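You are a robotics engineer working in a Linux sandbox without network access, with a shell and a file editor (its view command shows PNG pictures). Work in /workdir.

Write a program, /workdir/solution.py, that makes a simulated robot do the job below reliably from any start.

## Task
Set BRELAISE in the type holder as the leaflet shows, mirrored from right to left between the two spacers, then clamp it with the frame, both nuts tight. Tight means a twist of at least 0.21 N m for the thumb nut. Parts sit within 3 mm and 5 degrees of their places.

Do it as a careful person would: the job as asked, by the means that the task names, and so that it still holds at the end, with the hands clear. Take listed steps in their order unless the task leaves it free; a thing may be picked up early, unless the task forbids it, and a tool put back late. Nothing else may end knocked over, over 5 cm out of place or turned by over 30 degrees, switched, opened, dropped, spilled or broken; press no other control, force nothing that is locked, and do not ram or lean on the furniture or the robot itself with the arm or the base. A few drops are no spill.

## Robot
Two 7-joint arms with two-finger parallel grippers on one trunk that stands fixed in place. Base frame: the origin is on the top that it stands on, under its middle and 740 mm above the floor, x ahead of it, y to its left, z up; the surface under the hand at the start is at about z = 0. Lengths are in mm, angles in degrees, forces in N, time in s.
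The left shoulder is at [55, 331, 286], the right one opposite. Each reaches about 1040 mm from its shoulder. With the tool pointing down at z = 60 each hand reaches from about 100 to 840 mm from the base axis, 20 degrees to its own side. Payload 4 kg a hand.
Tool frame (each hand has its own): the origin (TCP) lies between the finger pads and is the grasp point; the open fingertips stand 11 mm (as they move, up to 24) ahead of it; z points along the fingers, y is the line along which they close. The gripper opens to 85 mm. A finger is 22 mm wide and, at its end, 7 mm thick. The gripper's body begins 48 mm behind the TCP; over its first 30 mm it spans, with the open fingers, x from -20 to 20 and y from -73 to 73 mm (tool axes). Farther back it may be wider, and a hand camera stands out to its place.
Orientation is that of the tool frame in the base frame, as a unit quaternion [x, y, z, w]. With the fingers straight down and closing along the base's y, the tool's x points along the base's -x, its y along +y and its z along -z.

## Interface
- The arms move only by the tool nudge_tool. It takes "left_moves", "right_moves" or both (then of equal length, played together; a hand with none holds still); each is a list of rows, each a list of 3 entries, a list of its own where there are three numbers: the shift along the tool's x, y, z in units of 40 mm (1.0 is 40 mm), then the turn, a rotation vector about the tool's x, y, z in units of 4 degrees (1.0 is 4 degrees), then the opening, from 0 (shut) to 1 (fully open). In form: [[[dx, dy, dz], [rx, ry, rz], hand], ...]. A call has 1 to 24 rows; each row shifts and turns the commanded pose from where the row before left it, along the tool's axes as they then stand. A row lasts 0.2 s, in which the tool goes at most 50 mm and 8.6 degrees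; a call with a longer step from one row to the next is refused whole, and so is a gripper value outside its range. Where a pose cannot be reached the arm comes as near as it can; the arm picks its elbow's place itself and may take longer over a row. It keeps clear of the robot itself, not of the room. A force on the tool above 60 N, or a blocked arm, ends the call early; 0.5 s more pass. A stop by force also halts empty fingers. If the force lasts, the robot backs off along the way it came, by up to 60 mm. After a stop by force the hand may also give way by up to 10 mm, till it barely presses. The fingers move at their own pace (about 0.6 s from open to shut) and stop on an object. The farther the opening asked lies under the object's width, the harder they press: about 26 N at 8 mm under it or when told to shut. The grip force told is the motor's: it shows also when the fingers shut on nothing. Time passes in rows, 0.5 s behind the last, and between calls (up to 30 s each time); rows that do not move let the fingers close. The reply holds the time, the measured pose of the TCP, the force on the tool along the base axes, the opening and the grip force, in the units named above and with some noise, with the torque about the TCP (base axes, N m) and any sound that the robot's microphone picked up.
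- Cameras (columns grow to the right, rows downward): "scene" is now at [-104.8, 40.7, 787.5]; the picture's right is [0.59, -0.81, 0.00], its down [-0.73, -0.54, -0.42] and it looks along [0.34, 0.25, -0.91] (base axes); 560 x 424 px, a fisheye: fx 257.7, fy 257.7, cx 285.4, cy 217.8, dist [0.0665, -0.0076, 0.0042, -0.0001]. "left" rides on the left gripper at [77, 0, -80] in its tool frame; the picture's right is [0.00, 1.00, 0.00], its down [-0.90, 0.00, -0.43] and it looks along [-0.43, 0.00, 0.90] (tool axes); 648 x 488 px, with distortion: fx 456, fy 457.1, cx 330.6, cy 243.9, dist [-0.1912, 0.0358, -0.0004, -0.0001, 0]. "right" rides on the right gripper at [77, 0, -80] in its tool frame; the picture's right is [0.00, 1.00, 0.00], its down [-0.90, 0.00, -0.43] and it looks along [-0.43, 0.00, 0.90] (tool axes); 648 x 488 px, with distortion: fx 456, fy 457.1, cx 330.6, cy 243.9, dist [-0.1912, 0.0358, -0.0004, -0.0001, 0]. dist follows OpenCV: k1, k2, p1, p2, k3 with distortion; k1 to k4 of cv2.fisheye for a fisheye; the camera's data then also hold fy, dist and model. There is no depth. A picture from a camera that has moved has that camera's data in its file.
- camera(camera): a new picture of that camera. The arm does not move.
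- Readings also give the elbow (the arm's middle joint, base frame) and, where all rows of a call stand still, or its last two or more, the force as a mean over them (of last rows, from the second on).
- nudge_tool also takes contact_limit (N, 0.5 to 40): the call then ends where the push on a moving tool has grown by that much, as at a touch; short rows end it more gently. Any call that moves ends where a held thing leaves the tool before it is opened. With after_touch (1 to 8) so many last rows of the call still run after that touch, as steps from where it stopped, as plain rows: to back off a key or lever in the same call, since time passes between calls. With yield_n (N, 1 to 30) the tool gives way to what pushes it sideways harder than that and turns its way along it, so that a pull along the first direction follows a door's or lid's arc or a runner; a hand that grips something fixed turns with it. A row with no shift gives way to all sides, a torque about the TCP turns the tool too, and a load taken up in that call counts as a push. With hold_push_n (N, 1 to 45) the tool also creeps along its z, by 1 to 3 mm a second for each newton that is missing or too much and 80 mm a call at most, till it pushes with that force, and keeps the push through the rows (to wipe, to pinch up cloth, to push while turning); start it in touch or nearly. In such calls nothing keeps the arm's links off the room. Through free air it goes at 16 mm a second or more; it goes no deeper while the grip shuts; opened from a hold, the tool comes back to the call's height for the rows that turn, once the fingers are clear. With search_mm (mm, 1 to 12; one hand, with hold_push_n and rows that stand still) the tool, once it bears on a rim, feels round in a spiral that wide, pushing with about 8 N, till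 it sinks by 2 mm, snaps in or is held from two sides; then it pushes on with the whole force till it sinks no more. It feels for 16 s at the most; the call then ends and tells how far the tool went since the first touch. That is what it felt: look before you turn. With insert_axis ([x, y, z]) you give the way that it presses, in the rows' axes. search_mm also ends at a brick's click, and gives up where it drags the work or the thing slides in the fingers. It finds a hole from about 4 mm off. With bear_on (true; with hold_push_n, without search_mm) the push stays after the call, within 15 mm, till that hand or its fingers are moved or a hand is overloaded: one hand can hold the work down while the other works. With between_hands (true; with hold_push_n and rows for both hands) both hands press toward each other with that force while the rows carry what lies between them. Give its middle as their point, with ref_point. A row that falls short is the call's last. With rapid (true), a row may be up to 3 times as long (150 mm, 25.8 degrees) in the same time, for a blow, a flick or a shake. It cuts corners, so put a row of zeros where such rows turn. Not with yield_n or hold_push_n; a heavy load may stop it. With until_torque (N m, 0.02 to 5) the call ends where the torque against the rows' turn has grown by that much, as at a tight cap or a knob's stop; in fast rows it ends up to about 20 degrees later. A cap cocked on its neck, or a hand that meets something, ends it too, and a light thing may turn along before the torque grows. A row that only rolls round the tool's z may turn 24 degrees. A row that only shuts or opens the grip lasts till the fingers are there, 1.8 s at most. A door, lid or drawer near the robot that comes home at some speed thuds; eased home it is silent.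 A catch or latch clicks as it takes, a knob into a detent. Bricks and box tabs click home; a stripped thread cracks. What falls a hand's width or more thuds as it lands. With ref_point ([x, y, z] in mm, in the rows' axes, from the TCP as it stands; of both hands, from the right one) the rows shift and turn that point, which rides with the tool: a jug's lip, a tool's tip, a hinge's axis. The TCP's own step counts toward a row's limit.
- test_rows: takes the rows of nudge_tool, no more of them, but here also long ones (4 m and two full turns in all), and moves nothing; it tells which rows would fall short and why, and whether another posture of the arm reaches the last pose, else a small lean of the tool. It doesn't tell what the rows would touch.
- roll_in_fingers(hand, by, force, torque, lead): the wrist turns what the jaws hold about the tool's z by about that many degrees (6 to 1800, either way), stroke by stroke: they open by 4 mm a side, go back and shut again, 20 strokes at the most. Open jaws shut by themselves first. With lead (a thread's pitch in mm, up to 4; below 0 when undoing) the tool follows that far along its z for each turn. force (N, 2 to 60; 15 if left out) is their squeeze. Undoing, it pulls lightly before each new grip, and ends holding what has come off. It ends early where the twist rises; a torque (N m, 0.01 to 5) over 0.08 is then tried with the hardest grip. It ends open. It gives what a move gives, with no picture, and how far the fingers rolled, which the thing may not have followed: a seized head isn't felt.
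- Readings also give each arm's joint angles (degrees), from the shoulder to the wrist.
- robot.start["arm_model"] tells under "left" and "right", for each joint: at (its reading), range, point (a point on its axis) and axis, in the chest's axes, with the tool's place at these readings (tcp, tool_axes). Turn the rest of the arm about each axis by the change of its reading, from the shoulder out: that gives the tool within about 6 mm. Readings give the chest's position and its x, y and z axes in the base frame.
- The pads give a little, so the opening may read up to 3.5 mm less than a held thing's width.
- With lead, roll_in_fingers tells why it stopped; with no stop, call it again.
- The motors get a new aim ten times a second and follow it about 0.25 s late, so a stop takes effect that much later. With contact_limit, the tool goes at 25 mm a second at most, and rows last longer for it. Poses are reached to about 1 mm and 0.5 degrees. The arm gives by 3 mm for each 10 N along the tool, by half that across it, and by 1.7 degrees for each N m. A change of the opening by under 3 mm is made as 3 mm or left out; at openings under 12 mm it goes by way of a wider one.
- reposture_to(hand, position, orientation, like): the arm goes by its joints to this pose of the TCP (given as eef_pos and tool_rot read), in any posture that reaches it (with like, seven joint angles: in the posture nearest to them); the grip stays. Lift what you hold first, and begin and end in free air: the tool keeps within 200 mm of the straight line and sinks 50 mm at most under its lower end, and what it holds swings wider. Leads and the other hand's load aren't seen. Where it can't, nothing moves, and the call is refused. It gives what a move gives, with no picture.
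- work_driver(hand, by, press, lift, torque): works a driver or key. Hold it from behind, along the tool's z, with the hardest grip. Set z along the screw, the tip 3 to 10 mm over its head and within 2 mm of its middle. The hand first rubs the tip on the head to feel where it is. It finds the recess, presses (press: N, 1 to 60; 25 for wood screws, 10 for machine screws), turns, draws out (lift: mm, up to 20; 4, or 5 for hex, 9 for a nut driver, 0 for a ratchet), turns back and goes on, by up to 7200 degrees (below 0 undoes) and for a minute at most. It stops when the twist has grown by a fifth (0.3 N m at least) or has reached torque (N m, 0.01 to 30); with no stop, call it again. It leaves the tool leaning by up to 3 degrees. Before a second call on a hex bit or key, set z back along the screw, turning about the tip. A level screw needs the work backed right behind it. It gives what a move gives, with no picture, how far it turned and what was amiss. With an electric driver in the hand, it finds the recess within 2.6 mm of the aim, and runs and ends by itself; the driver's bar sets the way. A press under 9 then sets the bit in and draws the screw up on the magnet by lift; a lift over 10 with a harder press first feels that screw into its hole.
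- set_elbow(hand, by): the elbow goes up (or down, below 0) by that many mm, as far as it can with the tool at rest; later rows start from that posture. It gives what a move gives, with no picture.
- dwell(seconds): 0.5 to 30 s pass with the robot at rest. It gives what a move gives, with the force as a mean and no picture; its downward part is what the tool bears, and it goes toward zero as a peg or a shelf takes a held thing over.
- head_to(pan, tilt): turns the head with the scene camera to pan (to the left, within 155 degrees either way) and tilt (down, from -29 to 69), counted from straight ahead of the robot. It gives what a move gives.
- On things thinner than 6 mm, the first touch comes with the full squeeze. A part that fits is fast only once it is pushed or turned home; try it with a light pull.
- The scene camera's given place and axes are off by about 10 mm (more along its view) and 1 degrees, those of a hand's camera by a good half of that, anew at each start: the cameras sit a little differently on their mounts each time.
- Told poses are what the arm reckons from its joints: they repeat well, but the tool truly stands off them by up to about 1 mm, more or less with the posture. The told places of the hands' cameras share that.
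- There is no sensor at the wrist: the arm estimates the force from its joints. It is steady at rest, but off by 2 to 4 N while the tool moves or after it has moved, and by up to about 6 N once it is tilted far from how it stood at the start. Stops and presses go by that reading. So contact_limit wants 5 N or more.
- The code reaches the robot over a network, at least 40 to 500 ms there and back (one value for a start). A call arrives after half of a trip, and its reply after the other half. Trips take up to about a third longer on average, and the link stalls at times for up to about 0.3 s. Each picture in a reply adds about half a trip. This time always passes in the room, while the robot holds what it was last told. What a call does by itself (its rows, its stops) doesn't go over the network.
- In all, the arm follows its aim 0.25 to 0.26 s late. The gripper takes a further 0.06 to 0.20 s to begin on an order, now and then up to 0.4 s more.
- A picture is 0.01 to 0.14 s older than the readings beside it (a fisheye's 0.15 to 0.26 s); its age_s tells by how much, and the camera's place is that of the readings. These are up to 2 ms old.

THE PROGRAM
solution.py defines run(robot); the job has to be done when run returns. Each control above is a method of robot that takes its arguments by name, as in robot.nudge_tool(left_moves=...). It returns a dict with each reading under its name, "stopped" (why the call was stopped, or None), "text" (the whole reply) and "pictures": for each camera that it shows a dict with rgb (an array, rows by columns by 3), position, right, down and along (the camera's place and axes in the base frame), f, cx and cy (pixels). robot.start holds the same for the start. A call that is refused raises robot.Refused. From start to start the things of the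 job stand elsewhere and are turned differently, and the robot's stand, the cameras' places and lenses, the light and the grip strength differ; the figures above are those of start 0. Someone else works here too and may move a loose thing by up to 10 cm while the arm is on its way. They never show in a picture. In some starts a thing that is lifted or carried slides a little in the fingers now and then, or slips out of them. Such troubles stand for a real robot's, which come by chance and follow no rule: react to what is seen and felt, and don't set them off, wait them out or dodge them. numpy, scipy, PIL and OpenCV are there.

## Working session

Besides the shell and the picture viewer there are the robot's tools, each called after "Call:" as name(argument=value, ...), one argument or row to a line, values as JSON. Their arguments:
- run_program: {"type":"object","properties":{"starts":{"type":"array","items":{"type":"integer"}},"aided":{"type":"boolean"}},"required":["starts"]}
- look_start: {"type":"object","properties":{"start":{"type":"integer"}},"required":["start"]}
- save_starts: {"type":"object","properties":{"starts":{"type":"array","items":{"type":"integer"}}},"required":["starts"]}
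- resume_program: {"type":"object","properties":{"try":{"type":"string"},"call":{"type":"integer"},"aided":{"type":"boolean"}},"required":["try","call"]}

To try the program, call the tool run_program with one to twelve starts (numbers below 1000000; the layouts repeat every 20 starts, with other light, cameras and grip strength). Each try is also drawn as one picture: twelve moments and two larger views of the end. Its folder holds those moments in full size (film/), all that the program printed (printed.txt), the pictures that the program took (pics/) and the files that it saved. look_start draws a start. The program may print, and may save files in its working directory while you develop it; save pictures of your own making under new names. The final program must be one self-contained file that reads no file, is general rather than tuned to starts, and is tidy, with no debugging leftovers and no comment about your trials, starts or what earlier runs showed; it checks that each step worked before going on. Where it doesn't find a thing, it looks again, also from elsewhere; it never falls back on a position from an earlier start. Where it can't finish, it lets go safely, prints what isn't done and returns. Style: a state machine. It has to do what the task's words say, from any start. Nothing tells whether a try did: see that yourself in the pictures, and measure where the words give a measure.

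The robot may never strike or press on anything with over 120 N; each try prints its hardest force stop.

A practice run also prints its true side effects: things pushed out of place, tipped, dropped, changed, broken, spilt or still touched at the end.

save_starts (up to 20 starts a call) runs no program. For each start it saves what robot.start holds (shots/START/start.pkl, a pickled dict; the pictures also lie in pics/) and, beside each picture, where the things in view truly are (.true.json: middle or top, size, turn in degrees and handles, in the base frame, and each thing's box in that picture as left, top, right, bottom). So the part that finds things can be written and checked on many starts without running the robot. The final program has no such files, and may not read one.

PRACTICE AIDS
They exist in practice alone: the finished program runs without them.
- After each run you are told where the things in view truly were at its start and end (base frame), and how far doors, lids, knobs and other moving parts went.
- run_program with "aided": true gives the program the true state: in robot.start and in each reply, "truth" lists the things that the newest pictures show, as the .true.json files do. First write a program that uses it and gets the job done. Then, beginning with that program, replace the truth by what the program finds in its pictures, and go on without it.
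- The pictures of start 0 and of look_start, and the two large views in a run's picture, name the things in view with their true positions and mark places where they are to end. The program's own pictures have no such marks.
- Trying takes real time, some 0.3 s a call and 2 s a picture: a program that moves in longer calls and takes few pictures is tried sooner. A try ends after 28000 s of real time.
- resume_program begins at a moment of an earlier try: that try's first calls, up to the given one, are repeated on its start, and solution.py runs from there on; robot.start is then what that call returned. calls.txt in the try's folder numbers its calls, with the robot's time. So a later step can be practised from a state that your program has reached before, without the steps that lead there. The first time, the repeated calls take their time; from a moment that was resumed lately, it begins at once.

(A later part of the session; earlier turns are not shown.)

```bash
cd /workdir/dev; cat p2_arm*; cat p8_hands*
```

```text
# ---------------------------------------------------------------------------------------------
# The arms: shape, reach and motion
# ---------------------------------------------------------------------------------------------

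FULL_OPENING = 85.0
JOINT_LIMITS = np.array([160, 120, 175, 141.5, 150, 112, 158])
STRAIGHTEST_ELBOW = 24
BODY_MARGIN = 12.5
STRAY = 130.0   # how far a load may freely swing off the straight line
MAST = [((0, 0, 0), (0, 0, 12), 45), ((-25, 0, 85), (35, 0, 85), 28), ((0, 0, 100), (-160, 0, 750), 28)]


class Trouble(Exception):
    """A step did not work out as planned."""


class NoWay(Trouble):
    """No clear way leads to a pose."""


def fingertip(opening):
    """How far the fingertips stand ahead of the TCP; the fingers swing on a four-bar linkage."""
    return np.sqrt(57.15 ** 2 - (opening / 2 - 6) ** 2) - 32.45


@lru_cache(256)
def hand_spheres(opening):
    """The hand as spheres (x, y, z, radius, margin) in the tool frame."""
    tip, half = fingertip(opening), opening / 2
    finger = [(x, half + 3.2, tip - back, 3.3, 0) for x in (-7.7, -2.6, 2.6, 7.7) for back in (8, 14, 22, 33)]
    finger += [(x, half + 3.2, tip - 3.3, 3.3, 0) for x in (-6.4, 0, 6.4)]
    finger += [(x, half + y, tip - back, 1, 0) for x in (-10, 10) for y in (1, 5.5) for back in (4.5, 9, 15)]
    finger += [(x, half + 8.5, tip - back, 5.5, 0) for x in (-2.5, 2.5) for back in (11, 19, 28)]
    finger += [(x, half + 7, tip - 44, 9, 1) for x in (-11, 11)]
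    finger += [(x, half + 23, tip - 48, 10, 1) for x in (-5, 5)]
    finger += [(0, 50 + 0.15 * opening, back, 13, 1) for back in (-48, -68, -88)] + [(0, 20, -62, 22, 1)]
    finger = np.array(finger)
    body = [(0, 0, -105, 40, 0), (0, 0, -140, 41, 0), (-36, -13, -87, 18, 0), (-36, 13, -87, 18, 0)]
    body += [(81, 0, -89, 22, 4)] + [(54, y, -148, 19, 1) for y in (-30, 0, 30)]
    return np.vstack([finger, finger * [1, -1, 1, 1, 1], body])


class Arm:
    """One arm. Plans keep the elbow straight above the line from shoulder to wrist."""

    def __init__(self, link, name):
        self.link, self.name = link, name
        start = link.reading
        model = start["arm_model"][name]
        point = np.array(model["point"] + [model["tcp"]]) + start["chest position"]
        axis = np.array(model["axis"])
        self.shoulder = np.array([*point[0, :2], point[1, 2]])
        links = [(point[end] - point[end - 2]) @ axis[end - 1] for end in (3, 5, 7)]
        self.upper, self.fore, self.hand = np.abs(links)
        self.sign = np.ones(7)
        self.sign[::2] = np.sign([axis[0, 2], *links])
        self.side = np.sign(self.shoulder[1])
        self.aim = self.pose()
        self.opening = FULL_OPENING
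        self.camera = HandCamera(start["pictures"][name], self.aim)
        self.load = None
        self.parking = shift(*self.shoulder[:2]) @ turn(Z, 80 * self.side) @ flat(380, 0, 300, 180) @ DOWN
        self.parked = False
        self.other = None

    def read(self, what):
        return np.array(self.link.reading[f"{self.name}_{what}"], float)

    def pose(self):
        return pose(Rotation.from_quat(self.read("tool_rot")).as_matrix(), self.read("eef_pos"))

    def angles(self):
        return self.read("joint angles") * self.sign

    def width(self):
        return float(self.read("gripper_width"))

    def forward(self, angles):
        """Elbow, wrist and tool pose at these joint angles."""
        a = np.moveaxis(angles, -1, 0)
        elbow = shift(*self.shoulder) @ turn(Z, a[0]) @ turn(Y, a[1]) @ shift(z=self.upper)
        wrist = elbow @ turn(Z, a[2]) @ turn(Y, a[3]) @ shift(z=self.fore)
        tool = wrist @ turn(Z, a[4]) @ turn(Y, a[5]) @ turn(Z, a[6] + 180) @ shift(z=self.hand)
        return elbow[..., :3, 3], wrist[..., :3, 3], tool

    def inverse(self, tools, like=None):
        """Joint angles for tool poses, and whether they lie well within the joints' ranges."""
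        tools = np.asarray(tools)
        reach = tools[..., :3, 3] - self.hand * tools[..., :3, 2] - self.shoulder
        bend = np.arccos(np.clip(((reach ** 2).sum(-1) - self.upper ** 2 - self.fore ** 2)
                                 / (2 * self.upper * self.fore), -1, 1))
        lean = (np.arctan2(norm(reach[..., :2], axis=-1), reach[..., 2])
                - np.arctan2(self.fore * np.sin(bend), self.upper + self.fore * np.cos(bend)))
        a1, a2, a4 = np.degrees([np.arctan2(reach[..., 1], reach[..., 0]), lean, bend])
        rest = turn(Y, -a2 - a4) @ turn(Z, -a1) @ tools @ turn(Z, 180)
        a5, a6, a7 = np.degrees([np.arctan2(rest[..., 1, 2], rest[..., 0, 2]),
                                 np.arccos(np.clip(rest[..., 2, 2], -1, 1)),
                                 np.arctan2(rest[..., 2, 1], -rest[..., 2, 0])])
        plain = np.stack([a1, a2, 0 * a1, a4, a5, a6, a7], -1)
        flipped = np.stack([a1, a2, 0 * a1, a4, wrap(a5 + 180), -a6, wrap(a7 + 180)], -1)
        if like is None:
            flip = np.abs(a5) > 90
        else:
            flip = np.abs(flipped - like).sum(-1) < np.abs(plain - like).sum(-1)
        angles = np.where(flip[..., None], flipped, plain)
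        fits = (np.abs(angles) <= JOINT_LIMITS).all(-1) & (a4 > STRAIGHTEST_ELBOW)
        return angles, fits & (norm(reach[..., :2], axis=-1) > 110)

    def reaches(self, stroke):
        """Whether the arm can follow strokes (..., poses, 4, 4) in one posture; also the first angles."""
        angles, fits = self.inverse(stroke)
        smooth = np.ptp(angles, axis=-2).max(-1) < 50
        handy = (np.abs(angles[..., 4]) < 82) & (np.abs(angles[..., 5]) > 10)
        return (fits & handy).all(-1) & smooth, angles[..., 0, :]

    def capsules(self, parked=False):
        """The arm as it now stands, or as it stands when parked, as capsules (from, to, radius)."""
        angles = self.inverse(self.parking)[0] if parked else self.angles()
        elbow, wrist, tool = self.forward(angles)
        housing = apply(shift(*self.shoulder) @ turn(Z, angles[0]), [(0, -15, 0), (0, 15, 0)])
        across = apply(tool, [(0, -45, -50), (0, 45, -50), (-20, 0, -110), (60, 0, -110), (0, 0, -60)])
        return [(*housing, 47), (self.shoulder, elbow, 50), (elbow, wrist, 48), (wrist, across[4], 46),
                (across[0], across[1], 32), (across[2], across[3], 50), (across[4], tool[:3, 3], 45)]

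    @cached_property
    def parked_capsules(self):
        return self.capsules(parked=True)[:3]

    def body(self):
        columns = [(arm.shoulder * [1, 1, 0], arm.shoulder, 46) for arm in (self, self.other)]
        return columns + [(np.array(a, float), np.array(b, float), radius) for a, b, radius in MAST]

    def room(self, angles, boxes, opening, load=None, now=False):
        """The least room that arm, hand and load have; the other arm is taken as parked unless `now`."""
        elbow, wrist, tool = self.forward(np.atleast_2d(angles))
        spheres = hand_spheres(round(opening, 1))
        count = len(spheres)
        if load is not None:
            spheres = np.vstack([spheres, load])
        hand = apply(tool, spheres[:, :3])
        links = [apply(tool, [(0, 0, -self.hand * k) for k in (0.6, 0.73, 0.86, 1)])]
        links += [(wrist + (elbow - wrist) * k)[:, None] for k in np.linspace(0.15, 1, 7)]
        points = np.concatenate([hand] + links, 1)
        radius = np.r_[spheres[:, 3], [44] * 3, [47] * 8]
        margin = np.r_[spheres[:, 4], [10] * 11]
        free = np.minimum(boxes.distance(points.reshape(-1, 3)).reshape(points.shape[:2]), points[..., 2])
        least = (free - radius - margin).min()
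        for a, b, size in self.body() + (self.other.capsules() if now else self.other.parked_capsules):
            least = min(least, (to_segment(points, a, b) - radius).min() - size - BODY_MARGIN)
        own = to_segment(hand[:, :count], self.shoulder, elbow[:, None]) - radius[:count]
        return min(least, own.min() - 48 - BODY_MARGIN)

    def rows(self, poses):
        rows, last = [], self.aim
        for tool in poses:
            step = untwist(inv(last) @ tool)
            rows.append([(step[:3] / 40).tolist(), (step[3:] / 4).tolist(), self.opening / FULL_OPENING])
            last = tool
        return rows

    def follow(self, poses, **options):
        """Go through these poses, one a row. Returns why the arm stopped early, or None."""
        for first in range(0, len(poses), 24):
            part = poses[first:first + 24]
            reply = self.link.call("nudge_tool", **{f"{self.name}_moves": self.rows(part)}, **options)
            why = reply["stopped"] or ("out of reach" if "out of reach" in reply["text"] else None)
            self.aim = self.pose() if why else part[-1]
            if why:
                return why
        return None

    def line(self, tool, step=25.0, rest=0, **options):
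        """Go straight to a pose, at most `step` mm a row, and stand still for `rest` rows."""
        distance, angle = gap(self.aim, tool)
        count = max(1, int(np.ceil(max(distance / step, angle / 8))))
        return self.follow(between(self.aim, tool, count) + [tool] * rest, **options)

    def move(self, tool, step=25.0):
        """Go straight to a pose, where nothing should be in the way."""
        if max(gap(self.aim, tool)) > 0.05:
            self.expect(self.line(tool, step))
            self.expect(norm(self.lag()) > 4.5 and "something is in its way")

    def lag(self):
        """How far the hand stands off its aim; it gives way to what it presses on."""
        return self.pose()[:3, 3] - self.aim[:3, 3]

    def expect(self, why):
        if why:
            raise Trouble(f"the {self.name} hand was stopped: {why}")

    def grip(self, opening, rest=1):
        self.opening = float(np.clip(opening, 0, FULL_OPENING))
        return self.follow([self.aim] * rest)

    def path(self, corners):
        """Joint angles along a way by the joints, eased at both ends, a row's worth apart."""
        legs = []
        for a, b in zip(corners, corners[1:]):
            fine = a + (b - a) * np.linspace(0, 1, 25)[:, None]
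            tools = self.forward(fine)[2]
            distance, angle = np.max([gap(p, q) for p, q in zip(tools, tools[1:])], 0) * 24
            stride = 46 if self.load is None else 24
            count = int(np.ceil(max(distance / stride, angle / 8, np.abs(b - a).max() / 10, 1)))
            speed = np.r_[0.5, np.ones(count), 0.4, 0.15]
            legs.append(a + (b - a) * (np.cumsum(speed) / speed.sum())[:, None])
        return legs

    def ways(self, here, goal):
        """Ways by the joints from one posture to another, each as its corners, the plain ones first."""
        ends = self.forward(np.array([here, goal]))[2]
        share = np.linspace(0, 1, 5)[1:-1, None]
        ways = [[here, goal]]
        for rise in (35, 80, 150, 240):
            (up, over), fits = self.inverse(shift(z=rise) @ ends, np.array([here, goal]))
            if fits.all():
                ways += [[here, *by, goal] for by in ([(up + over) / 2], [up], [over], [up, over])]
            by = here + (goal - here) * share
            for _ in range(8):
                tools = self.forward(by)[2]
                tools[:, :3, 3] = ends[0, :3, 3] + share * (ends[1] - ends[0])[:3, 3] + [0, 0, rise]
                by[:, :4] = self.inverse(tools)[0][:, :4]
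            ways += [[here, *by, goal]] * int(by[:, 3].min() > STRAIGHTEST_ELBOW)
        chance = np.random.default_rng(0)
        for spread in np.linspace(0.3, 1.5, 150):
            swerve = chance.normal([0, -10, 0, 0, 0, 0, 0], [25, 15, 0, 20, 20, 20, 50])
            ways.append([here, here + (goal - here) * chance.random(7) + spread * swerve, goal])
        return [way for way in ways if all((np.abs(by) < JOINT_LIMITS).all() for by in way[1:-1])]

    def route(self, goal, boxes):
        """Corners, in joint angles, of a clear way from here to the goal. A load keeps near the straight line."""
        here = self.inverse(self.aim, self.angles())[0]
        opening = max(self.opening, self.width())
        slack = min(0.0, self.room(np.array([here, goal]), boxes, opening, self.load, now=True))

        def clear(a, b):
            span = max(np.abs(b - a)[:4].max() / 1.5, np.abs(b - a)[4:].max() / 4)
            return self.room(np.linspace(a, b, int(span) + 3), boxes, opening, self.load, now=True) >= slack - 0.5

        def straying(way):
            points = self.forward(np.vstack([np.linspace(a, b, 5) for a, b in zip(way, way[1:])]))[2][:, :3, 3]
            return max(to_segment(points, points[0], points[-1]).max(), STRAY)

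        if clear(here, goal) and (self.load is None or straying([here, goal]) <= STRAY):
            return [here, goal]
        ways = self.ways(here, goal)
        for way in ways if self.load is None else sorted(ways, key=straying):
            if all(clear(a, b) for a, b in zip(way, way[1:])):
                return way
        raise NoWay(f"no clear way for the {self.name} hand")

    def reposture(self, angles):
        tool = self.forward(angles)[2]
        try:
            reply = self.link.call("reposture_to", hand=self.name, position=tool[:3, 3].tolist(),
                                   orientation=Rotation.from_matrix(tool[:3, :3]).as_quat().tolist(),
                                   like=(angles * self.sign).tolist())
        except self.link.robot.Refused:
            return "out of reach"
        self.aim = self.pose() if reply["stopped"] else tool
        return reply["stopped"]

    def travel(self, tool, boxes):
        """Go to a pose on a clear way, and end in the planned posture."""
        goal, _ = self.inverse(tool)
        corners = self.route(goal, boxes)
        if np.abs(self.angles() - corners[0]).max() > 30:
            self.reposture(corners[0])
        why, legs = None, self.path(corners)
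        way = np.vstack(legs)
        if np.abs(way[:, 5]).min() > 14 and np.abs(way[:, 6]).max() < 165:
            why = self.follow(list(self.forward(way)[2]) + [tool])
        else:
            for leg in legs:
                parts = int(np.ceil(np.abs(leg[-1] - leg[0])[:6].max() / 60)) or 1
                for part in np.array_split(leg, parts):
                    why = why or self.reposture(part[-1])
        if why in (None, "out of reach") and (why or np.abs(self.angles() - goal).max() > 22):
            why = self.reposture(goal) and why
        self.expect(why)
        if norm(self.lag()) > 1.3:
            self.aim = self.pose()


class Link:
    """The calls to the robot, with the newest readings."""

    def __init__(self, robot):
        self.robot, self.reading = robot, robot.start

    def call(self, control, **arguments):
        reply = getattr(self.robot, control)(**arguments)
        if "clock" in reply:
            self.reading = reply
        return reply

    def picture(self, camera):
        return self.call("camera", camera=camera)["pictures"][camera]




# ---------------------------------------------------------------------------------------------
# Skills of the working hand
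# ---------------------------------------------------------------------------------------------

SAFE_HEIGHT = 52.0      # above every part that may lie about unseen
UNSEEN_PARTS = Thing(Shape("unseen", [slab(3000, 3000, 0, 34)], None), np.eye(4))
TIGHT_TORQUE = 0.21     # the least that counts as tight
NUT_TORQUES = (0.4, 0.4, 0.35, 0.3, 0.3, 0.3, 0.26, 0.26, 0.26)     # asked for in turn while the fingers slide round
NUT_LEAD = 1.0
LIGHT_GRIP, HARD_GRIP = 15, 60
UNSEEN_ROOM = Boxes([slab(400, 1600, 0, 280, x=560)])


class Hands:
    """One arm works while the other is parked beside the table."""

    def __init__(self, robot):
        self.link = Link(robot)
        self.arms = left, right = [Arm(self.link, name) for name in ("left", "right")]
        left.other, right.other = right, left
        self.arm = left
        self.bench = None
        self.held = None    # the part in the fingers, with its pose in the tool frame
        self.looks = []     # where the camera stood when it looked for something

    def hold(self, part):
        """Take note of what the fingers hold; it needs room to tip in them."""
        self.held = part
        self.arm.load = part and np.vstack([load_spheres(part.shape, turn(Y, tip) @ part.pose) for tip in (-12, 0, 12)])

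    def holds(self):
        return self.held is not None and self.arm.width() > 6

    def aloft(self, arm, tool):
        """A pose, raised until hand and load clear what may lie on the table."""
        spheres = hand_spheres(round(max(arm.opening, arm.width()), 1))
        spheres = spheres if arm.load is None else np.vstack([spheres, arm.load])
        lowest = (apply(tool, spheres[:, :3])[:, 2] - spheres[:, 3]).min()
        return shift(z=max(SAFE_HEIGHT - lowest, 0)) @ tool

    def rise(self, arm):
        """Go straight up into the clear, as far as the arm can."""
        tool = self.aloft(arm, arm.aim)
        why = arm.line(tool, step=14) if tool[2, 3] > arm.aim[2, 3] + 1 else None
        arm.expect(why != "out of reach" and why)

    def go(self, tool, arm=None):
        """Rise, travel and come down to a pose."""
        arm = arm or self.arm
        distance, angle = gap(arm.aim, tool)
        if distance > 20 or angle > 12:
            self.rise(arm)
            arm.travel(self.aloft(arm, tool), self.bench.boxes(extra=[UNSEEN_PARTS]))
        arm.move(tool)

    def park(self, arm):
        if arm.parked:
            return
        if self.bench:
            self.go(arm.parking, arm)
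        else:
            arm.move(shift(z=max(350 - arm.aim[2, 3], 0)) @ arm.aim)
            arm.travel(arm.parking, UNSEEN_ROOM)
        arm.parked = True

    def engage(self, arm):
        self.park(arm.other)
        self.arm, arm.parked = arm, False
        if not arm.camera.calibrated:
            self.calibrate()
        return arm

    def calibrate(self):
        """Find the place of the hand's camera from its fingers, seen against bare table."""
        arm, boxes = self.arm, self.bench.boxes(extra=[UNSEEN_PARTS])
        for x, y, _ in self.bench.spots(70, [arm.shoulder + [400, 0, 0], self.bench.holder.middle()])[:8]:
            tools = shift(x, y, 105) @ turn(Z, range(0, 360, 30)) @ DOWN @ shift(55)
            angles, fits = arm.inverse(tools)
            for k in np.argsort(strain(angles) + np.abs(angles - arm.angles()).max(1)):
                if fits[k] and arm.room(angles[k], boxes, FULL_OPENING) > 0:
                    self.go(tools[k])
                    shots = []
                    for opening in (FULL_OPENING, 38):
                        arm.grip(opening, 4)
                        shots.append((self.link.picture(arm.name), arm.width()))
                    if arm.camera.calibrate(shots):
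                        return
                    break
        raise Trouble(f"the {arm.name} camera doesn't show its fingers plainly")

    def survey(self, pan, tilt):
        """The head's view of the table."""
        self.link.call("head_to", pan=pan, tilt=tilt)
        self.link.call("dwell", seconds=0.5)
        picture = self.link.picture("scene")
        view = View(picture, told_pose(picture))
        view.hide_capsules(self.arm.body() + self.arm.capsules() + self.arm.other.capsules())
        return view

    def observe(self):
        """Take a picture with the working hand, and bring what is known up to date."""
        arm = self.arm
        view = arm.camera.view(self.link.picture(arm.name), arm.pose(), arm.width())
        view.hide_capsules(arm.body() + arm.other.capsules())
        if self.held:
            self.hold(see_held(view, self.held) or self.held)
            for box in Thing(self.held.shape, view.tool @ self.held.pose).boxes(0.5):
                view.hide(corners_of([box]))
        self.bench.update(view)
        return view

    def look_at(self, point, distance=320, slant=0):
        """Observe a point from a side not tried lately. Returns the view, or None if no camera gets one."""
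        leans = [np.eye(4)] + [turn(Z, side) @ turn(Y, tilt) @ turn(Z, -side)
                               for tilt in (18, 36) for side in range(0, 360, 45)]
        turns = np.vstack([lean @ turn(Z, range(0, 360, 20)) @ DOWN for lean in leans])
        options = []
        for arm in self.arms:
            cameras = turns @ arm.camera.mount
            sights = cameras[:, :3, :3] @ [0, -0.12, 1]
            eyes = point - distance * sights
            tools = turns.copy()
            tools[:, :3, 3] = eyes - cameras[:, :3, 3]
            angles, fits = arm.inverse(tools)
            slants = np.degrees(np.arccos(np.clip(-sights[:, 2], -1, 1)))
            cost = 0.5 * np.abs(angles - arm.angles()).max(1) + tilt_of(tools) + 0.05 * (slants - slant) ** 2
            cost += strain(angles) + 60 * (arm is not self.arm) + 3 * np.maximum(np.abs(angles[:, 0]) - 105, 0)
            for age, eye in enumerate(self.looks[:-9:-1]):
                cost += np.maximum(0.4 * distance + 3 * slant - norm(eyes - eye, axis=1), 0) * (1.5 if age < 2 else 0.3)
            options += [(cost[k], arm, tools[k], angles[k], eyes[k]) for k in np.flatnonzero(fits & (slants < 46))]
        boxes = self.bench.boxes(extra=[UNSEEN_PARTS])
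        barred = []
        for _, arm, tool, angles, eye in sorted(options, key=first_of):
            if len(barred) > 8 or any(other is arm and np.abs(angles - shut).max() < 40 for other, shut in barred):
                continue
            sight = np.linspace(eye, point, 30)
            open_sight = min((to_segment(sight, a, b) - radius).min() for a, b, radius in arm.body()) > 15
            if open_sight and arm.room(angles, boxes, FULL_OPENING) > 5:
                self.engage(arm)
                arm.opening = FULL_OPENING
                try:
                    self.go(tool)
                except NoWay:
                    barred.append((arm, angles))
                    continue
                self.looks.append(eye)
                return self.observe()
        return None

    def look_round(self, point, distance):
        """Views of a point from three sides, brought into line with one another by the holder where it shows."""
        views = [(self.look_at(point, distance, 32), self.bench.holder.pose) for _ in range(3)]
        views = [(view, holder) for view, holder in views if view]
        if len(views) < 2:
            self.bench.dismiss(point)
            self.bench.barren += [point] * 2
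            raise Trouble("no camera gets a look there")
        for view, holder in views if apart(shift(*point), self.bench.holder.pose) < 60 else ():
            view.camera = self.bench.holder.pose @ inv(holder) @ view.camera
        return [view for view, _ in views]

    def tool_for(self, where):
        """The tool's pose that puts the held part at a pose on the holder."""
        return self.bench.holder.pose @ where @ inv(self.held.pose)

    def miss(self, where):
        """How the held part stands off a pose on the holder, along and about the holder's axes."""
        return untwist(inv(self.bench.holder.pose @ where) @ self.arm.pose() @ self.held.pose)

    def align(self, where, tolerance):
        """Bring the held part to a pose on the holder, by pictures and the arm's readings."""
        for _ in range(3):
            self.arm.move(self.tool_for(where), step=10)
            before = self.tool_for(where)
            self.watch()
            if max(gap(before, self.tool_for(where))) < 1.5:
                break
        self.steer(where, tolerance)

    def watch(self):
        """Observe while mounting a part; the holder has to show."""
        self.observe()
        if self.bench.holder.doubt:
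            raise Trouble("the type holder isn't where it was")
        if not self.holds():
            raise Trouble(f"the {name_of(self.held.shape)} has slipped out of the fingers")

    def steer(self, where, tolerance):
        """Make up for what the arm falls short of a pose on the holder."""
        goal = self.bench.holder.pose @ where
        for _ in range(4):
            miss = self.miss(where)
            if (np.abs(miss) < tolerance).all():
                return
            self.arm.move(goal @ twist(-0.7 * miss) @ inv(goal) @ self.arm.aim)

    def shift_by(self, x=0.0, y=0.0, z=0.0):
        """Shift gently along the holder's axes; the arm gives way to what it meets."""
        total = self.bench.holder.pose[:3, :3] @ [x, y, z]
        self.arm.expect(self.arm.line(shift(*total) @ self.arm.aim, 2.5))

    def lower(self, depth, wiggle):
        """Go straight down, or down a helix of this radius to feel for a close fit."""
        count, start = int(np.ceil(depth / (0.35 if wiggle else 2.5))), self.arm.aim
        helix = [shift(wiggle * np.cos(k), wiggle * np.sin(k), -depth * k / count) @ start for k in range(1, count)]
        self.arm.expect(self.arm.follow(helix + [shift(z=-depth) @ start]))

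    def roll(self, degrees, grip=LIGHT_GRIP, torque=NUT_TORQUES[0]):
        """Turn a nut clockwise with the fingers. Returns whether the twist rose to about that torque."""
        arm = self.arm
        reply = self.link.call("roll_in_fingers", hand=arm.name, by=degrees, force=grip, torque=torque, lead=NUT_LEAD)
        arm.aim, arm.opening = arm.pose(), arm.width()
        why = reply["stopped"] or ""
        slipped = re.search(r"at about ([\d.]+) N m", why)
        return "torque asked" in why or bool(slipped) and float(slipped[1]) > max(0.8 * torque, 1.2 * TIGHT_TORQUE)

    def release(self, spare):
        """Open the fingers a little and draw back along them."""
        arm = self.arm
        arm.grip(arm.width() + spare, 3)
        self.hold(None)
        why = arm.line(arm.aim @ shift(z=-HOVER), step=14)
        arm.expect(why != "out of reach" and why)

    def retreat(self):
        """Leave an awkward posture for an easy one, high above the table."""
        arm = self.arm
        outward = (arm.aim[:3, 3] - arm.shoulder) * [1, 1, 0]
        spot = arm.shoulder * [1, 1, 0] + outward / norm(outward) * np.clip(norm(outward), 380, 560)
        arm.line(shift(z=max(130 - arm.aim[2, 3], 0)) @ arm.aim, step=14)
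        ready = flat(*spot[:2], 330, np.degrees(np.arctan2(outward[1], outward[0])) + 180) @ DOWN
        arm.reposture(arm.inverse(ready)[0])
```

```bash
cd /workdir/dev; cat p9_job.py
```

```text
# ---------------------------------------------------------------------------------------------
# The job, as a state machine
# ---------------------------------------------------------------------------------------------

MOST_TROUBLES, MOST_STATES = 12, 260    # in any one step, before the job is given up
FAULTS = (ArithmeticError, LookupError, ValueError, cv2.error)      # a picture or plan that can't be worked out
WIGGLES = (0.0, 0.0, 1.3, 2.2)


class State(Enum):
    SURVEY = auto()         # find the table and the large things with the head
    CHOOSE = auto()         # decide what to do next
    SEARCH = auto()         # look for the next part with a hand's camera
    STUDY = auto()          # look from several sides at what one view leaves in doubt
    STUDY_FRAME = auto()    # the same for a frame that doesn't lie flat
    APPROACH = auto()       # go above a part and look at it closely
    GRASP = auto()
    SET_DOWN = auto()       # stand the held part on a clear spot, to take it anew
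    SET_BLOCK = auto()
    LAY_FRAME = auto()
    START_NUT = auto()
    CHECK = auto()          # see that the part just let go sits in its place
    INSPECT = auto()        # go over the whole holder: before it is clamped, and after a mishap
    TIGHTEN = auto()
    RECOVER = auto()
    FINISH = auto()
    DONE = auto()


class Job:
    """Each state is a method that returns the next state. Any trouble leads to RECOVER."""

    def __init__(self, robot):
        self.robot = robot
        self.hands = Hands(robot)
        self.bench = self.planner = self.move = None
        self.trying = []                # the arm and the tool's pose that the present step aims at
        self.last_seen = None           # where the search for the next part begins
        self.suspect = None             # the point to study
        self.lost = []                  # the shapes of parts that may have fallen on the holder
        self.in_doubt = False           # whether the mounted parts may have been disturbed
        self.nuts = {}                  # for the step of each started nut: the twists that it still has to bear
        self.slides = Counter()         # the same: how often the fingers only slid round it as it lay on the frame
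        self.trays_seen = set()
        self.troubles, self.states = Counter(), Counter()
        self.given_up = False

    def run(self, state=State.SURVEY):
        while state is not State.DONE:
            self.states[self.step] += 1
            if self.states[self.step] > MOST_STATES or self.troubles[self.step] > MOST_TROUBLES:
                self.given_up = True
            if self.given_up and state is not State.FINISH and not self.hands.holds():
                state = State.FINISH
            try:
                state = getattr(self, state.name.lower())()
            except (Trouble, self.robot.Refused, *FAULTS) as trouble:
                print(f"{state.name}: {trouble}")
                self.troubles[self.step] += 1
                state = State.DONE if state is State.FINISH else State.FINISH if self.given_up else State.RECOVER

    @property
    def step(self):
        return len(self.bench.mounted) if self.bench else 0

    @property
    def place(self):
        """The part of this step, at its pose on the holder."""
        return place_of(self.step)

    @property
    def goal(self):
        """The same in the base frame."""
        return Thing(self.place.shape, self.bench.holder.pose @ self.place.pose)

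    @property
    def likely_place(self):
        """Where the part of this step is looked for first."""
        home = self.bench.large.get(TYPE_TRAY if self.place.shape in ROW else CLAMP_TRAY, self.bench.holder)
        return home.middle() if self.last_seen is None else self.last_seen

    @property
    def nuts_to_turn(self):
        return [step for step, twists in self.nuts.items() if twists and self.slides[step] < len(NUT_TORQUES)]

    def survey(self):
        hands = self.hands
        for arm in hands.arms:
            hands.park(arm)
        tables, found = [], {}
        for pan, tilt in ((0, 62), (25, 58), (-25, 58), (0, 48), (50, 62), (-50, 62)):
            table, things = read_scene(hands.survey(pan, tilt))
            tables.append(table)
            found = {**{thing.shape: thing for thing in things}, **found}
            if found.keys() >= {HOLDER, LEAFLET, *TRAY_COLOURS}:
                break
        if HOLDER not in found:
            raise Trouble("the type holder isn't to be seen")
        self.bench = hands.bench = Bench(tables[0], found.values())
        self.planner = Planner(self.bench, hands.arms)
        return State.CHOOSE

    def choose(self):
        bench = self.bench
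        self.trying = []
        if bench.holder.doubt:
            self.hands.look_at(bench.holder.middle(), 290)
            return State.CHOOSE
        strays = [part for part in bench.in_the_way() if part.shape in STEPS[self.step:] or self.step <= len(ROW)]
        if self.lost or not strays and (self.in_doubt or self.step == len(ROW) and not bench.row_proved):
            return State.INSPECT
        if self.nuts_to_turn:
            return State.TIGHTEN
        if self.step == len(STEPS):
            return State.FINISH
        parts, goal = (strays[:1], None) if strays else (self.candidates(), self.goal)
        if not parts:
            return State.SEARCH
        for thing in bench.loose:
            if thing.guessed and min(norm(thing.middle() - part.middle()) for part in parts) < 45:
                self.suspect = thing.middle()
                return State.STUDY_FRAME if thing.shape is FRAME else State.STUDY
        for tray in bench.doubtful_beside(parts + [self.goal]):
            if tray.shape not in self.trays_seen:
                self.trays_seen.add(tray.shape)
                self.hands.look_at(tray.middle(), 330)
                return State.CHOOSE
        self.move = self.planner.best_move(parts, goal, self.hands.arm)
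        if not self.move:
            bench.mistrust(parts)
            self.planner.daring += 1
            raise Trouble(f"no hand can take the {name_of(parts[0].shape)} where it lies")
        return State.APPROACH

    def candidates(self):
        """The loose parts that may be the one for this step; of mere guesses, only the likeliest."""
        shape = self.place.shape
        parts = [part for part in self.bench.loose if part.shape is shape]
        if not parts and shape.name in LETTERS:
            parts = [part for part in self.bench.loose if part.shape in UNREAD and not part.upright()]
        parts.sort(key=lambda part: norm(part.middle() - self.likely_place))
        return [part for part in parts if not part.guessed] or parts[:1]

    def search(self):
        bench = self.bench
        self.suspect = bench.next_hint(self.likely_place)
        if self.suspect is not None:
            return State.STUDY
        point = bench.next_unseen(self.likely_place)
        if point is None:
            bench.forget_seen()
            self.lost = [self.place.shape]
            raise Trouble(f"the {name_of(self.place.shape)} isn't to be seen")
        self.hands.look_at(point)
        return State.CHOOSE

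    def study(self):
        self.bench.study(self.hands.look_round(self.suspect, 200), self.suspect)
        return State.CHOOSE

    def study_frame(self):
        self.bench.study_frame(self.hands.look_round(self.suspect, 280))
        return State.CHOOSE

    def approach(self):
        move, hands = self.move, self.hands
        self.last_seen, self.trying = move.part.middle(), [(move.arm, move.tool())]
        arm = hands.engage(move.arm)
        arm.opening = move.opening
        hands.go(move.tool() @ shift(z=-HOVER))
        hands.observe()
        part = self.bench.again(move.part)
        if part:
            move.part, boxes = part, self.planner.obstacles(part)
            if self.planner.clearance(arm, move.tool(), move.grasp.width, move.opening, boxes) > -0.3:
                return State.GRASP
        else:
            self.bench.forget_seen()
        self.planner.failed += self.trying
        return State.CHOOSE

    def grasp(self):
        move, hands, arm = self.move, self.hands, self.hands.arm
        tool = move.tool()
        arm.move(tool @ shift(z=-32), step=14)
        if arm.line(tool, step=5, contact_limit=10):
            self.bench.mistrust([move.part])
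            raise Trouble(f"the fingers met something beside the {name_of(move.part.shape)}")
        arm.grip(0)
        for _ in range(2):
            if move.mounts and move.part.shape in ROW and abs(arm.width() - FOOT) < 2:
                arm.grip(move.opening)
                arm.line(shift(z=1.5) @ arm.aim)
                arm.grip(0)
        self.bench.loose.remove(move.part)
        self.planner.daring = 0
        if not -5 < arm.width() - move.grasp.width < (3 if move.mounts else 7):
            self.bench.forget_seen()
            raise Trouble(f"the fingers missed the {name_of(move.part.shape)}")
        hands.hold(Thing(move.part.shape, centred(inv(arm.pose()) @ move.part.pose, inv(move.grasp.tool))))
        arm.move(raised(arm.aim, move.part), step=12)
        if not move.mounts:
            return State.SET_DOWN
        return {FRAME: State.LAY_FRAME, NUT: State.START_NUT}.get(move.part.shape, State.SET_BLOCK)

    def set_down(self):
        hands, arm = self.hands, self.hands.arm
        wanted = self.step < len(STEPS) and hands.held.shape is self.place.shape
        ways = self.planner.mountings(self.goal) if wanted else []
        goal = None
        for _ in range(4):
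            if not hands.holds():
                raise Trouble(f"the {name_of(hands.held.shape)} has slipped out of the fingers")
            if goal and self.bench.boxes().distance(goal.corners()).min() > 10:
                break
            part = Thing(hands.held.shape, arm.pose() @ hands.held.pose)
            grasp = Grasp(inv(hands.held.pose), arm.width(), 0)
            plan = self.planner.stage(arm, part, grasp, ways, rests_for(part))
            if not plan:
                raise Trouble(f"there is no room to set down the {name_of(part.shape)}")
            landing, goal = plan
            self.trying = [(arm, landing @ grasp.tool)]
            hands.go(raised(landing @ grasp.tool, Thing(part.shape, landing)))
            hands.observe()
        tool = landing @ inv(hands.held.pose)
        arm.move(shift(z=14) @ tool, step=14)
        arm.line(shift(z=-3) @ tool, step=3, contact_limit=8)
        self.bench.loose.append(goal)
        self.last_seen = goal.middle()
        hands.release(12)
        hands.observe()
        return State.CHOOSE

    def set_block(self):
        """Lower the block into the channel a little to the left of its place, and slide it up to the row."""
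        hands, place, row = self.hands, self.place, self.bench.mounted
        last = self.step == len(ROW) - 1
        space = (3.0 if last else 5.0) + (max(place_of(self.step - 1).pose[0, 3] - row[-1].pose[0, 3], 0) if row else 0)
        beside = shift(-space) @ place.pose
        hands.go(hands.tool_for(shift(z=CARRY_HEIGHT - CHANNEL_FLOOR) @ beside))
        hands.watch()
        hands.align(shift(z=HOLDER_TOP + 4 - CHANNEL_FLOOR) @ beside, [1.2, 0.35, 1.2, 1, 1.5, 0.7])
        self.in_doubt = True
        if last:
            hands.shift_by(x=space + 1.2)
        for wiggle in WIGGLES:
            hands.lower(9, wiggle)
            if hands.arm.lag()[2] < 2:
                break
            hands.shift_by(z=9)
        else:
            raise Trouble(f"the {name_of(place.shape)} doesn't go into the channel")
        miss = hands.miss(place.pose)
        slide = (0 if last else 2.5) - miss[0]
        hands.shift_by(x=slide, z=1.5 - miss[2])
        hands.shift_by(z=-3)
        if (np.abs(hands.miss(place.pose)[:3]) > [5.5, 3, 4.5]).any():
            hands.shift_by(x=-slide)
            raise Trouble(f"the {name_of(place.shape)} doesn't seat")
        return self.let_go(9)

    def lay_frame(self):
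        """Lower the frame onto the studs, over the heads of the blocks, and onto their shoulders."""
        hands, place = self.hands, self.place
        tolerance = [0.5, 0.35, 1.2, 0.7, 0.5, 0.2]
        heights = [STUD_TOP + 3 - HOLDER_TOP, 14, 6, 0]
        hands.go(hands.tool_for(shift(z=62) @ place.pose))
        hands.watch()
        hands.arm.move(hands.tool_for(shift(z=35) @ place.pose), step=10)
        hands.watch()
        hands.align(shift(z=heights[0]) @ place.pose, tolerance)
        self.in_doubt = True
        for high, low in zip(heights, heights[1:]):
            for wiggle in WIGGLES:
                hands.lower(hands.miss(place.pose)[2] - low + (low == 0), wiggle)
                hands.watch()
                miss = hands.miss(shift(z=low) @ place.pose)
                if miss[2] + STUD_PLACE * np.radians(abs(miss[4])) < 2.5:
                    break
                hands.shift_by(z=high - low)
                hands.align(shift(z=high) @ place.pose, tolerance)
            else:
                raise Trouble("the frame doesn't go down")
        return self.let_go(12)

    def start_nut(self):
        """Set the nut on its stud and give it a first turn."""
        hands, arm, bench = self.hands, self.hands.arm, self.bench
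        _, tool = self.planner.rolling(arm, self.goal.pose, mounting_grasps(NUT)[0], bench.boxes())
        spin = yaw_of(inv(bench.holder.pose) @ tool @ hands.held.pose)
        over = shift(z=STUD_TOP + 3 - self.place.pose[2, 3]) @ self.place.pose @ turn(Z, spin)
        hands.go(hands.tool_for(shift(z=20) @ over))
        hands.watch()
        hands.align(over, [0.5, 0.5, 1.2, 1, 1, 9])
        if gap(hands.held.pose, inv(mounting_grasps(NUT)[0].tool))[0] > 5:
            raise Trouble("the nut has slid in the fingers")
        hands.shift_by(z=-6)
        if arm.lag()[2] < 1:
            hands.shift_by(z=-4)
        hands.roll(3 * 144)
        return self.let_go(2)

    def let_go(self, spare):
        self.bench.mount(self.place)
        self.hands.release(spare)
        return State.CHECK

    def check(self):
        bench, step = self.bench, self.step - 1
        self.in_doubt = not bench.see_mounted([self.hands.observe()], step) or bool(bench.holder.doubt)
        if STEPS[step] is NUT:
            self.nuts, self.slides = {**dict.fromkeys(self.nuts, 1), step: 2}, Counter()
        self.last_seen = None
        bench.forget_seen()
        return State.CHOOSE

    def inspect(self):
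        """Find what has fallen on the holder; with nothing in the way, see that each mounted part is in its place."""
        bench = self.bench
        views = self.hands.look_round(bench.holder.pose[:3, 3] + [0, 0, HOLDER_TOP], 250)
        unclamped = range(self.step) if self.step <= len(ROW) else [self.step - 1]
        missing = [step for step in unclamped if not bench.see_mounted(views, step)]
        lost, self.lost = set(self.lost), []
        for shape in lost & {SPACER, NUT}:
            bench.search_holder(views, shape)
        self.suspect = bench.brass_on_holder(views) if lost - {SPACER, FRAME, NUT} else None
        if self.suspect is not None:
            return State.STUDY
        if bench.holder.doubt or missing and bench.in_the_way():
            return State.CHOOSE
        if missing:
            views = self.hands.look_round(bench.on_holder()[missing[0]].middle(), 200)
            missing = [step for step in missing if not bench.see_mounted(views, step)]
        if missing:
            self.last_seen = bench.on_holder()[missing[0]].middle()
            self.lost = [STEPS[step] for step in missing]
            self.nuts = {step: twists for step, twists in self.nuts.items() if step < missing[0]}
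            bench.unmount(missing)
            bench.forget_seen()
            raise Trouble(f"the {name_of(STEPS[missing[0]])} isn't in its place")
        self.in_doubt, bench.row_proved = False, self.step >= len(ROW)
        return State.CHOOSE

    def tighten(self):
        """Turn a nut until it bears the tightening torque, and see that it then lies on the frame."""
        hands, bench = self.hands, self.bench
        step = max(self.nuts_to_turn)
        seat = bench.holder.pose @ place_of(step).pose
        arm, tool = self.planner.roller(seat, hands.arm)
        hands.engage(arm)
        arm.opening = 2 * NUT_RADIUS + 14
        hands.go(shift(z=HOVER) @ tool)
        self.in_doubt = not bench.see_mounted([hands.observe()], step)
        if bench.holder.doubt:
            raise Trouble("the type holder isn't where it was")
        height = bench.mounted[step].pose[2, 3] - place_of(step).pose[2, 3]
        stud = bench.holder.pose @ shift(z=max(height, 0)) @ place_of(step).pose
        tool = shift(*stud[:3, 3] - seat[:3, 3]) @ tool
        arm.move(shift(z=22) @ tool, step=14)
        arm.expect(arm.line(tool, step=5, contact_limit=10))
        seated = height < 1.5 and not self.in_doubt
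        twisted = hands.roll(10 * 144, HARD_GRIP if seated else LIGHT_GRIP, NUT_TORQUES[self.slides[step]])
        hands.release(2)
        if twisted and self.nuts[step] == 1 and height > 2.5 and not self.in_doubt:
            raise Trouble("the nut binds before it reaches the frame")
        if twisted:
            self.nuts[step] -= 1
        elif seated:
            self.slides[step] += 1
        else:
            self.nuts[step] = 2
        return State.CHOOSE

    def recover(self):
        hands, arm = self.hands, self.hands.arm
        if not self.bench:
            return State.SURVEY
        self.planner.failed += [*self.trying, (arm, arm.aim)]
        self.trying, self.trays_seen = [], set()
        arm.follow([arm.aim] * 3)
        if hands.held and apart(arm.aim, self.bench.holder.pose) < 260:
            self.in_doubt, self.lost = True, [hands.held.shape] + [SPACER] * (hands.holds() and self.step < len(ROW))
        if hands.held and not hands.holds():
            self.last_seen = arm.aim[:3, 3] * [1, 1, 0]
            self.bench.forget_seen()
            hands.hold(None)
        if not hands.held and arm.aim[2, 3] < 85:
            hands.release(9)
        hands.rise(arm)
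        if np.abs(arm.angles() - arm.inverse(arm.aim, arm.angles())[0]).max() > 30 or not arm.inverse(arm.aim)[1]:
            hands.retreat()
        if not hands.held:
            arm.grip(FULL_OPENING, 4)
        hands.observe()
        return State.SET_DOWN if hands.held else State.CHOOSE

    def finish(self):
        hands, arm = self.hands, self.hands.arm
        for shape in STEPS[self.step:]:
            print(f"Not done: the {name_of(shape)} isn't mounted")
        for _ in filter(None, self.nuts.values()):
            print("Not done: a nut isn't tight")
        try:
            if hands.holds():
                arm.line(shift(z=-arm.aim[2, 3]) @ arm.aim, step=5, contact_limit=8)
            if hands.holds() or arm.aim[2, 3] < 85:
                hands.release(9)
            hands.park(arm)
        except (Trouble, self.robot.Refused):
            arm.line(shift(z=100) @ arm.aim)
        return State.DONE


def run(robot):
    Job(robot).run()
```

```bash
cd /workdir; ls runs | tail -8; ls runs/*028* | head -30; d=$(ls -d runs/*028*/*212* 2>/dev/null | head -1); echo $d; ls $d; sed -n 455,500p $d/calls.txt | cut -c1-260; cat $d/printed.txt | tail -30
```

```text
028_start217
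028_start218
028_start219
028_start220
028_start226
028_start232
028_start237
029_start212
runs/028_start212:
calls.txt
film
film.png
pics
printed.txt
solution.py

runs/028_start213:
calls.txt
film
film.png
pics
printed.txt
solution.py

runs/028_start214:
calls.txt
film
film.png
pics
printed.txt
solution.py

runs/028_start215:
calls.txt
film
film.png
pics
printed.txt

dev
dev_bak1
dev_bak2
dev_bak3
dev_bak4
dev_bak5
dev_bak6
dev_bak7
dev_bak8
final_028.py
pics
runs
shots
solution.py
start0sed: can't read /calls.txt: No such file or directory
cat: /printed.txt: No such file or directory
```

```bash
cd /workdir; d=runs/028_start212; wc -l $d/calls.txt; sed -n 440,500p $d/calls.txt | cut -c1-300; cat $d/printed.txt | tail -30; ls $d/pics | tail -40 | tr '\n' ' '; ls $d/film
```

```text
530 runs/028_start212/calls.txt
440 1427.8 s reposture_to
441 1434.0 s reposture_to
442 1434.2 s camera
443 1437.3 s nudge_tool
444 1439.0 s nudge_tool
445 1503.8 s roll_in_fingers
446 1505.1 s nudge_tool
447 1506.6 s nudge_tool
448 1515.5 s reposture_to
449 1519.3 s reposture_to
450 1523.3 s reposture_to
451 1526.9 s reposture_to
452 1527.1 s camera
453 1530.3 s nudge_tool
454 1532.0 s nudge_tool
455 1592.6 s roll_in_fingers
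456 1593.9 s nudge_tool
457 1595.3 s nudge_tool
458 1597.8 s reposture_to
459 1603.3 s nudge_tool
460 1605.2 s nudge_tool
461 1608.3 s reposture_to
462 1608.5 s camera
463 1611.9 s nudge_tool
464 1613.5 s nudge_tool
465 1632.2 s roll_in_fingers
466 1633.5 s nudge_tool
467 1635.0 s nudge_tool
468 1637.4 s nudge_tool
469 1637.5 s camera
470 1640.8 s nudge_tool
471 1642.5 s nudge_tool
472 1708.6 s roll_in_fingers
473 1709.9 s nudge_tool
474 1710.8 s nudge_tool
475 1712.2 s nudge_tool
476 1727.8 s reposture_to
477 1730.7 s nudge_tool
478 1730.9 s camera
479 1734.2 s nudge_tool
480 1736.0 s nudge_tool
481 1736.2 s camera
482 1740.5 s nudge_tool
483 1740.7 s camera
484 1746.3 s nudge_tool
485 1746.5 s camera
486 1752.7 s nudge_tool
487 1752.9 s camera
488 1759.4 s nudge_tool
489 1759.5 s camera
490 1765.9 s nudge_tool
491 1766.0 s camera
492 1769.3 s nudge_tool
493 1771.0 s nudge_tool
494 1833.3 s roll_in_fingers
495 1834.5 s nudge_tool
496 1836.0 s nudge_tool
497 1841.2 s nudge_tool
498 1841.3 s camera
499 1844.5 s nudge_tool
500 1846.2 s nudge_tool
GRASP: the left hand was stopped: stopped in row 4 (left hand): the held thing left the tool; the commanded pose is now the measured one
TIGHTEN: the type holder isn't where it was
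483_right.json 483_right.png 487_right.json 487_right.png 493_right.json 493_right.png 495_right.json 495_right.png 502_right.json 502_right.png 505_right.json 505_right.png 516_right.json 516_right.png 527_right.json 527_right.png 534_right.json 534_right.png 544_right.json 544_right.png 547_right.json 547_right.png 549_right.json 549_right.png 551_right.json 551_right.png 553_right.json 553_right.png 555_right.json 555_right.png 557_right.json 557_right.png 565_right.json 565_right.png 573_right.json 573_right.png 582_right.json 582_right.png 590_right.json 590_right.png 00_0s.png
01_57s.png
02_114s.png
03_186s.png
04_268s.png
05_421s.png
06_584s.png
07_859s.png
08_1045s.png
09_1406s.png
10_1709s.png
11_2126s.png
```

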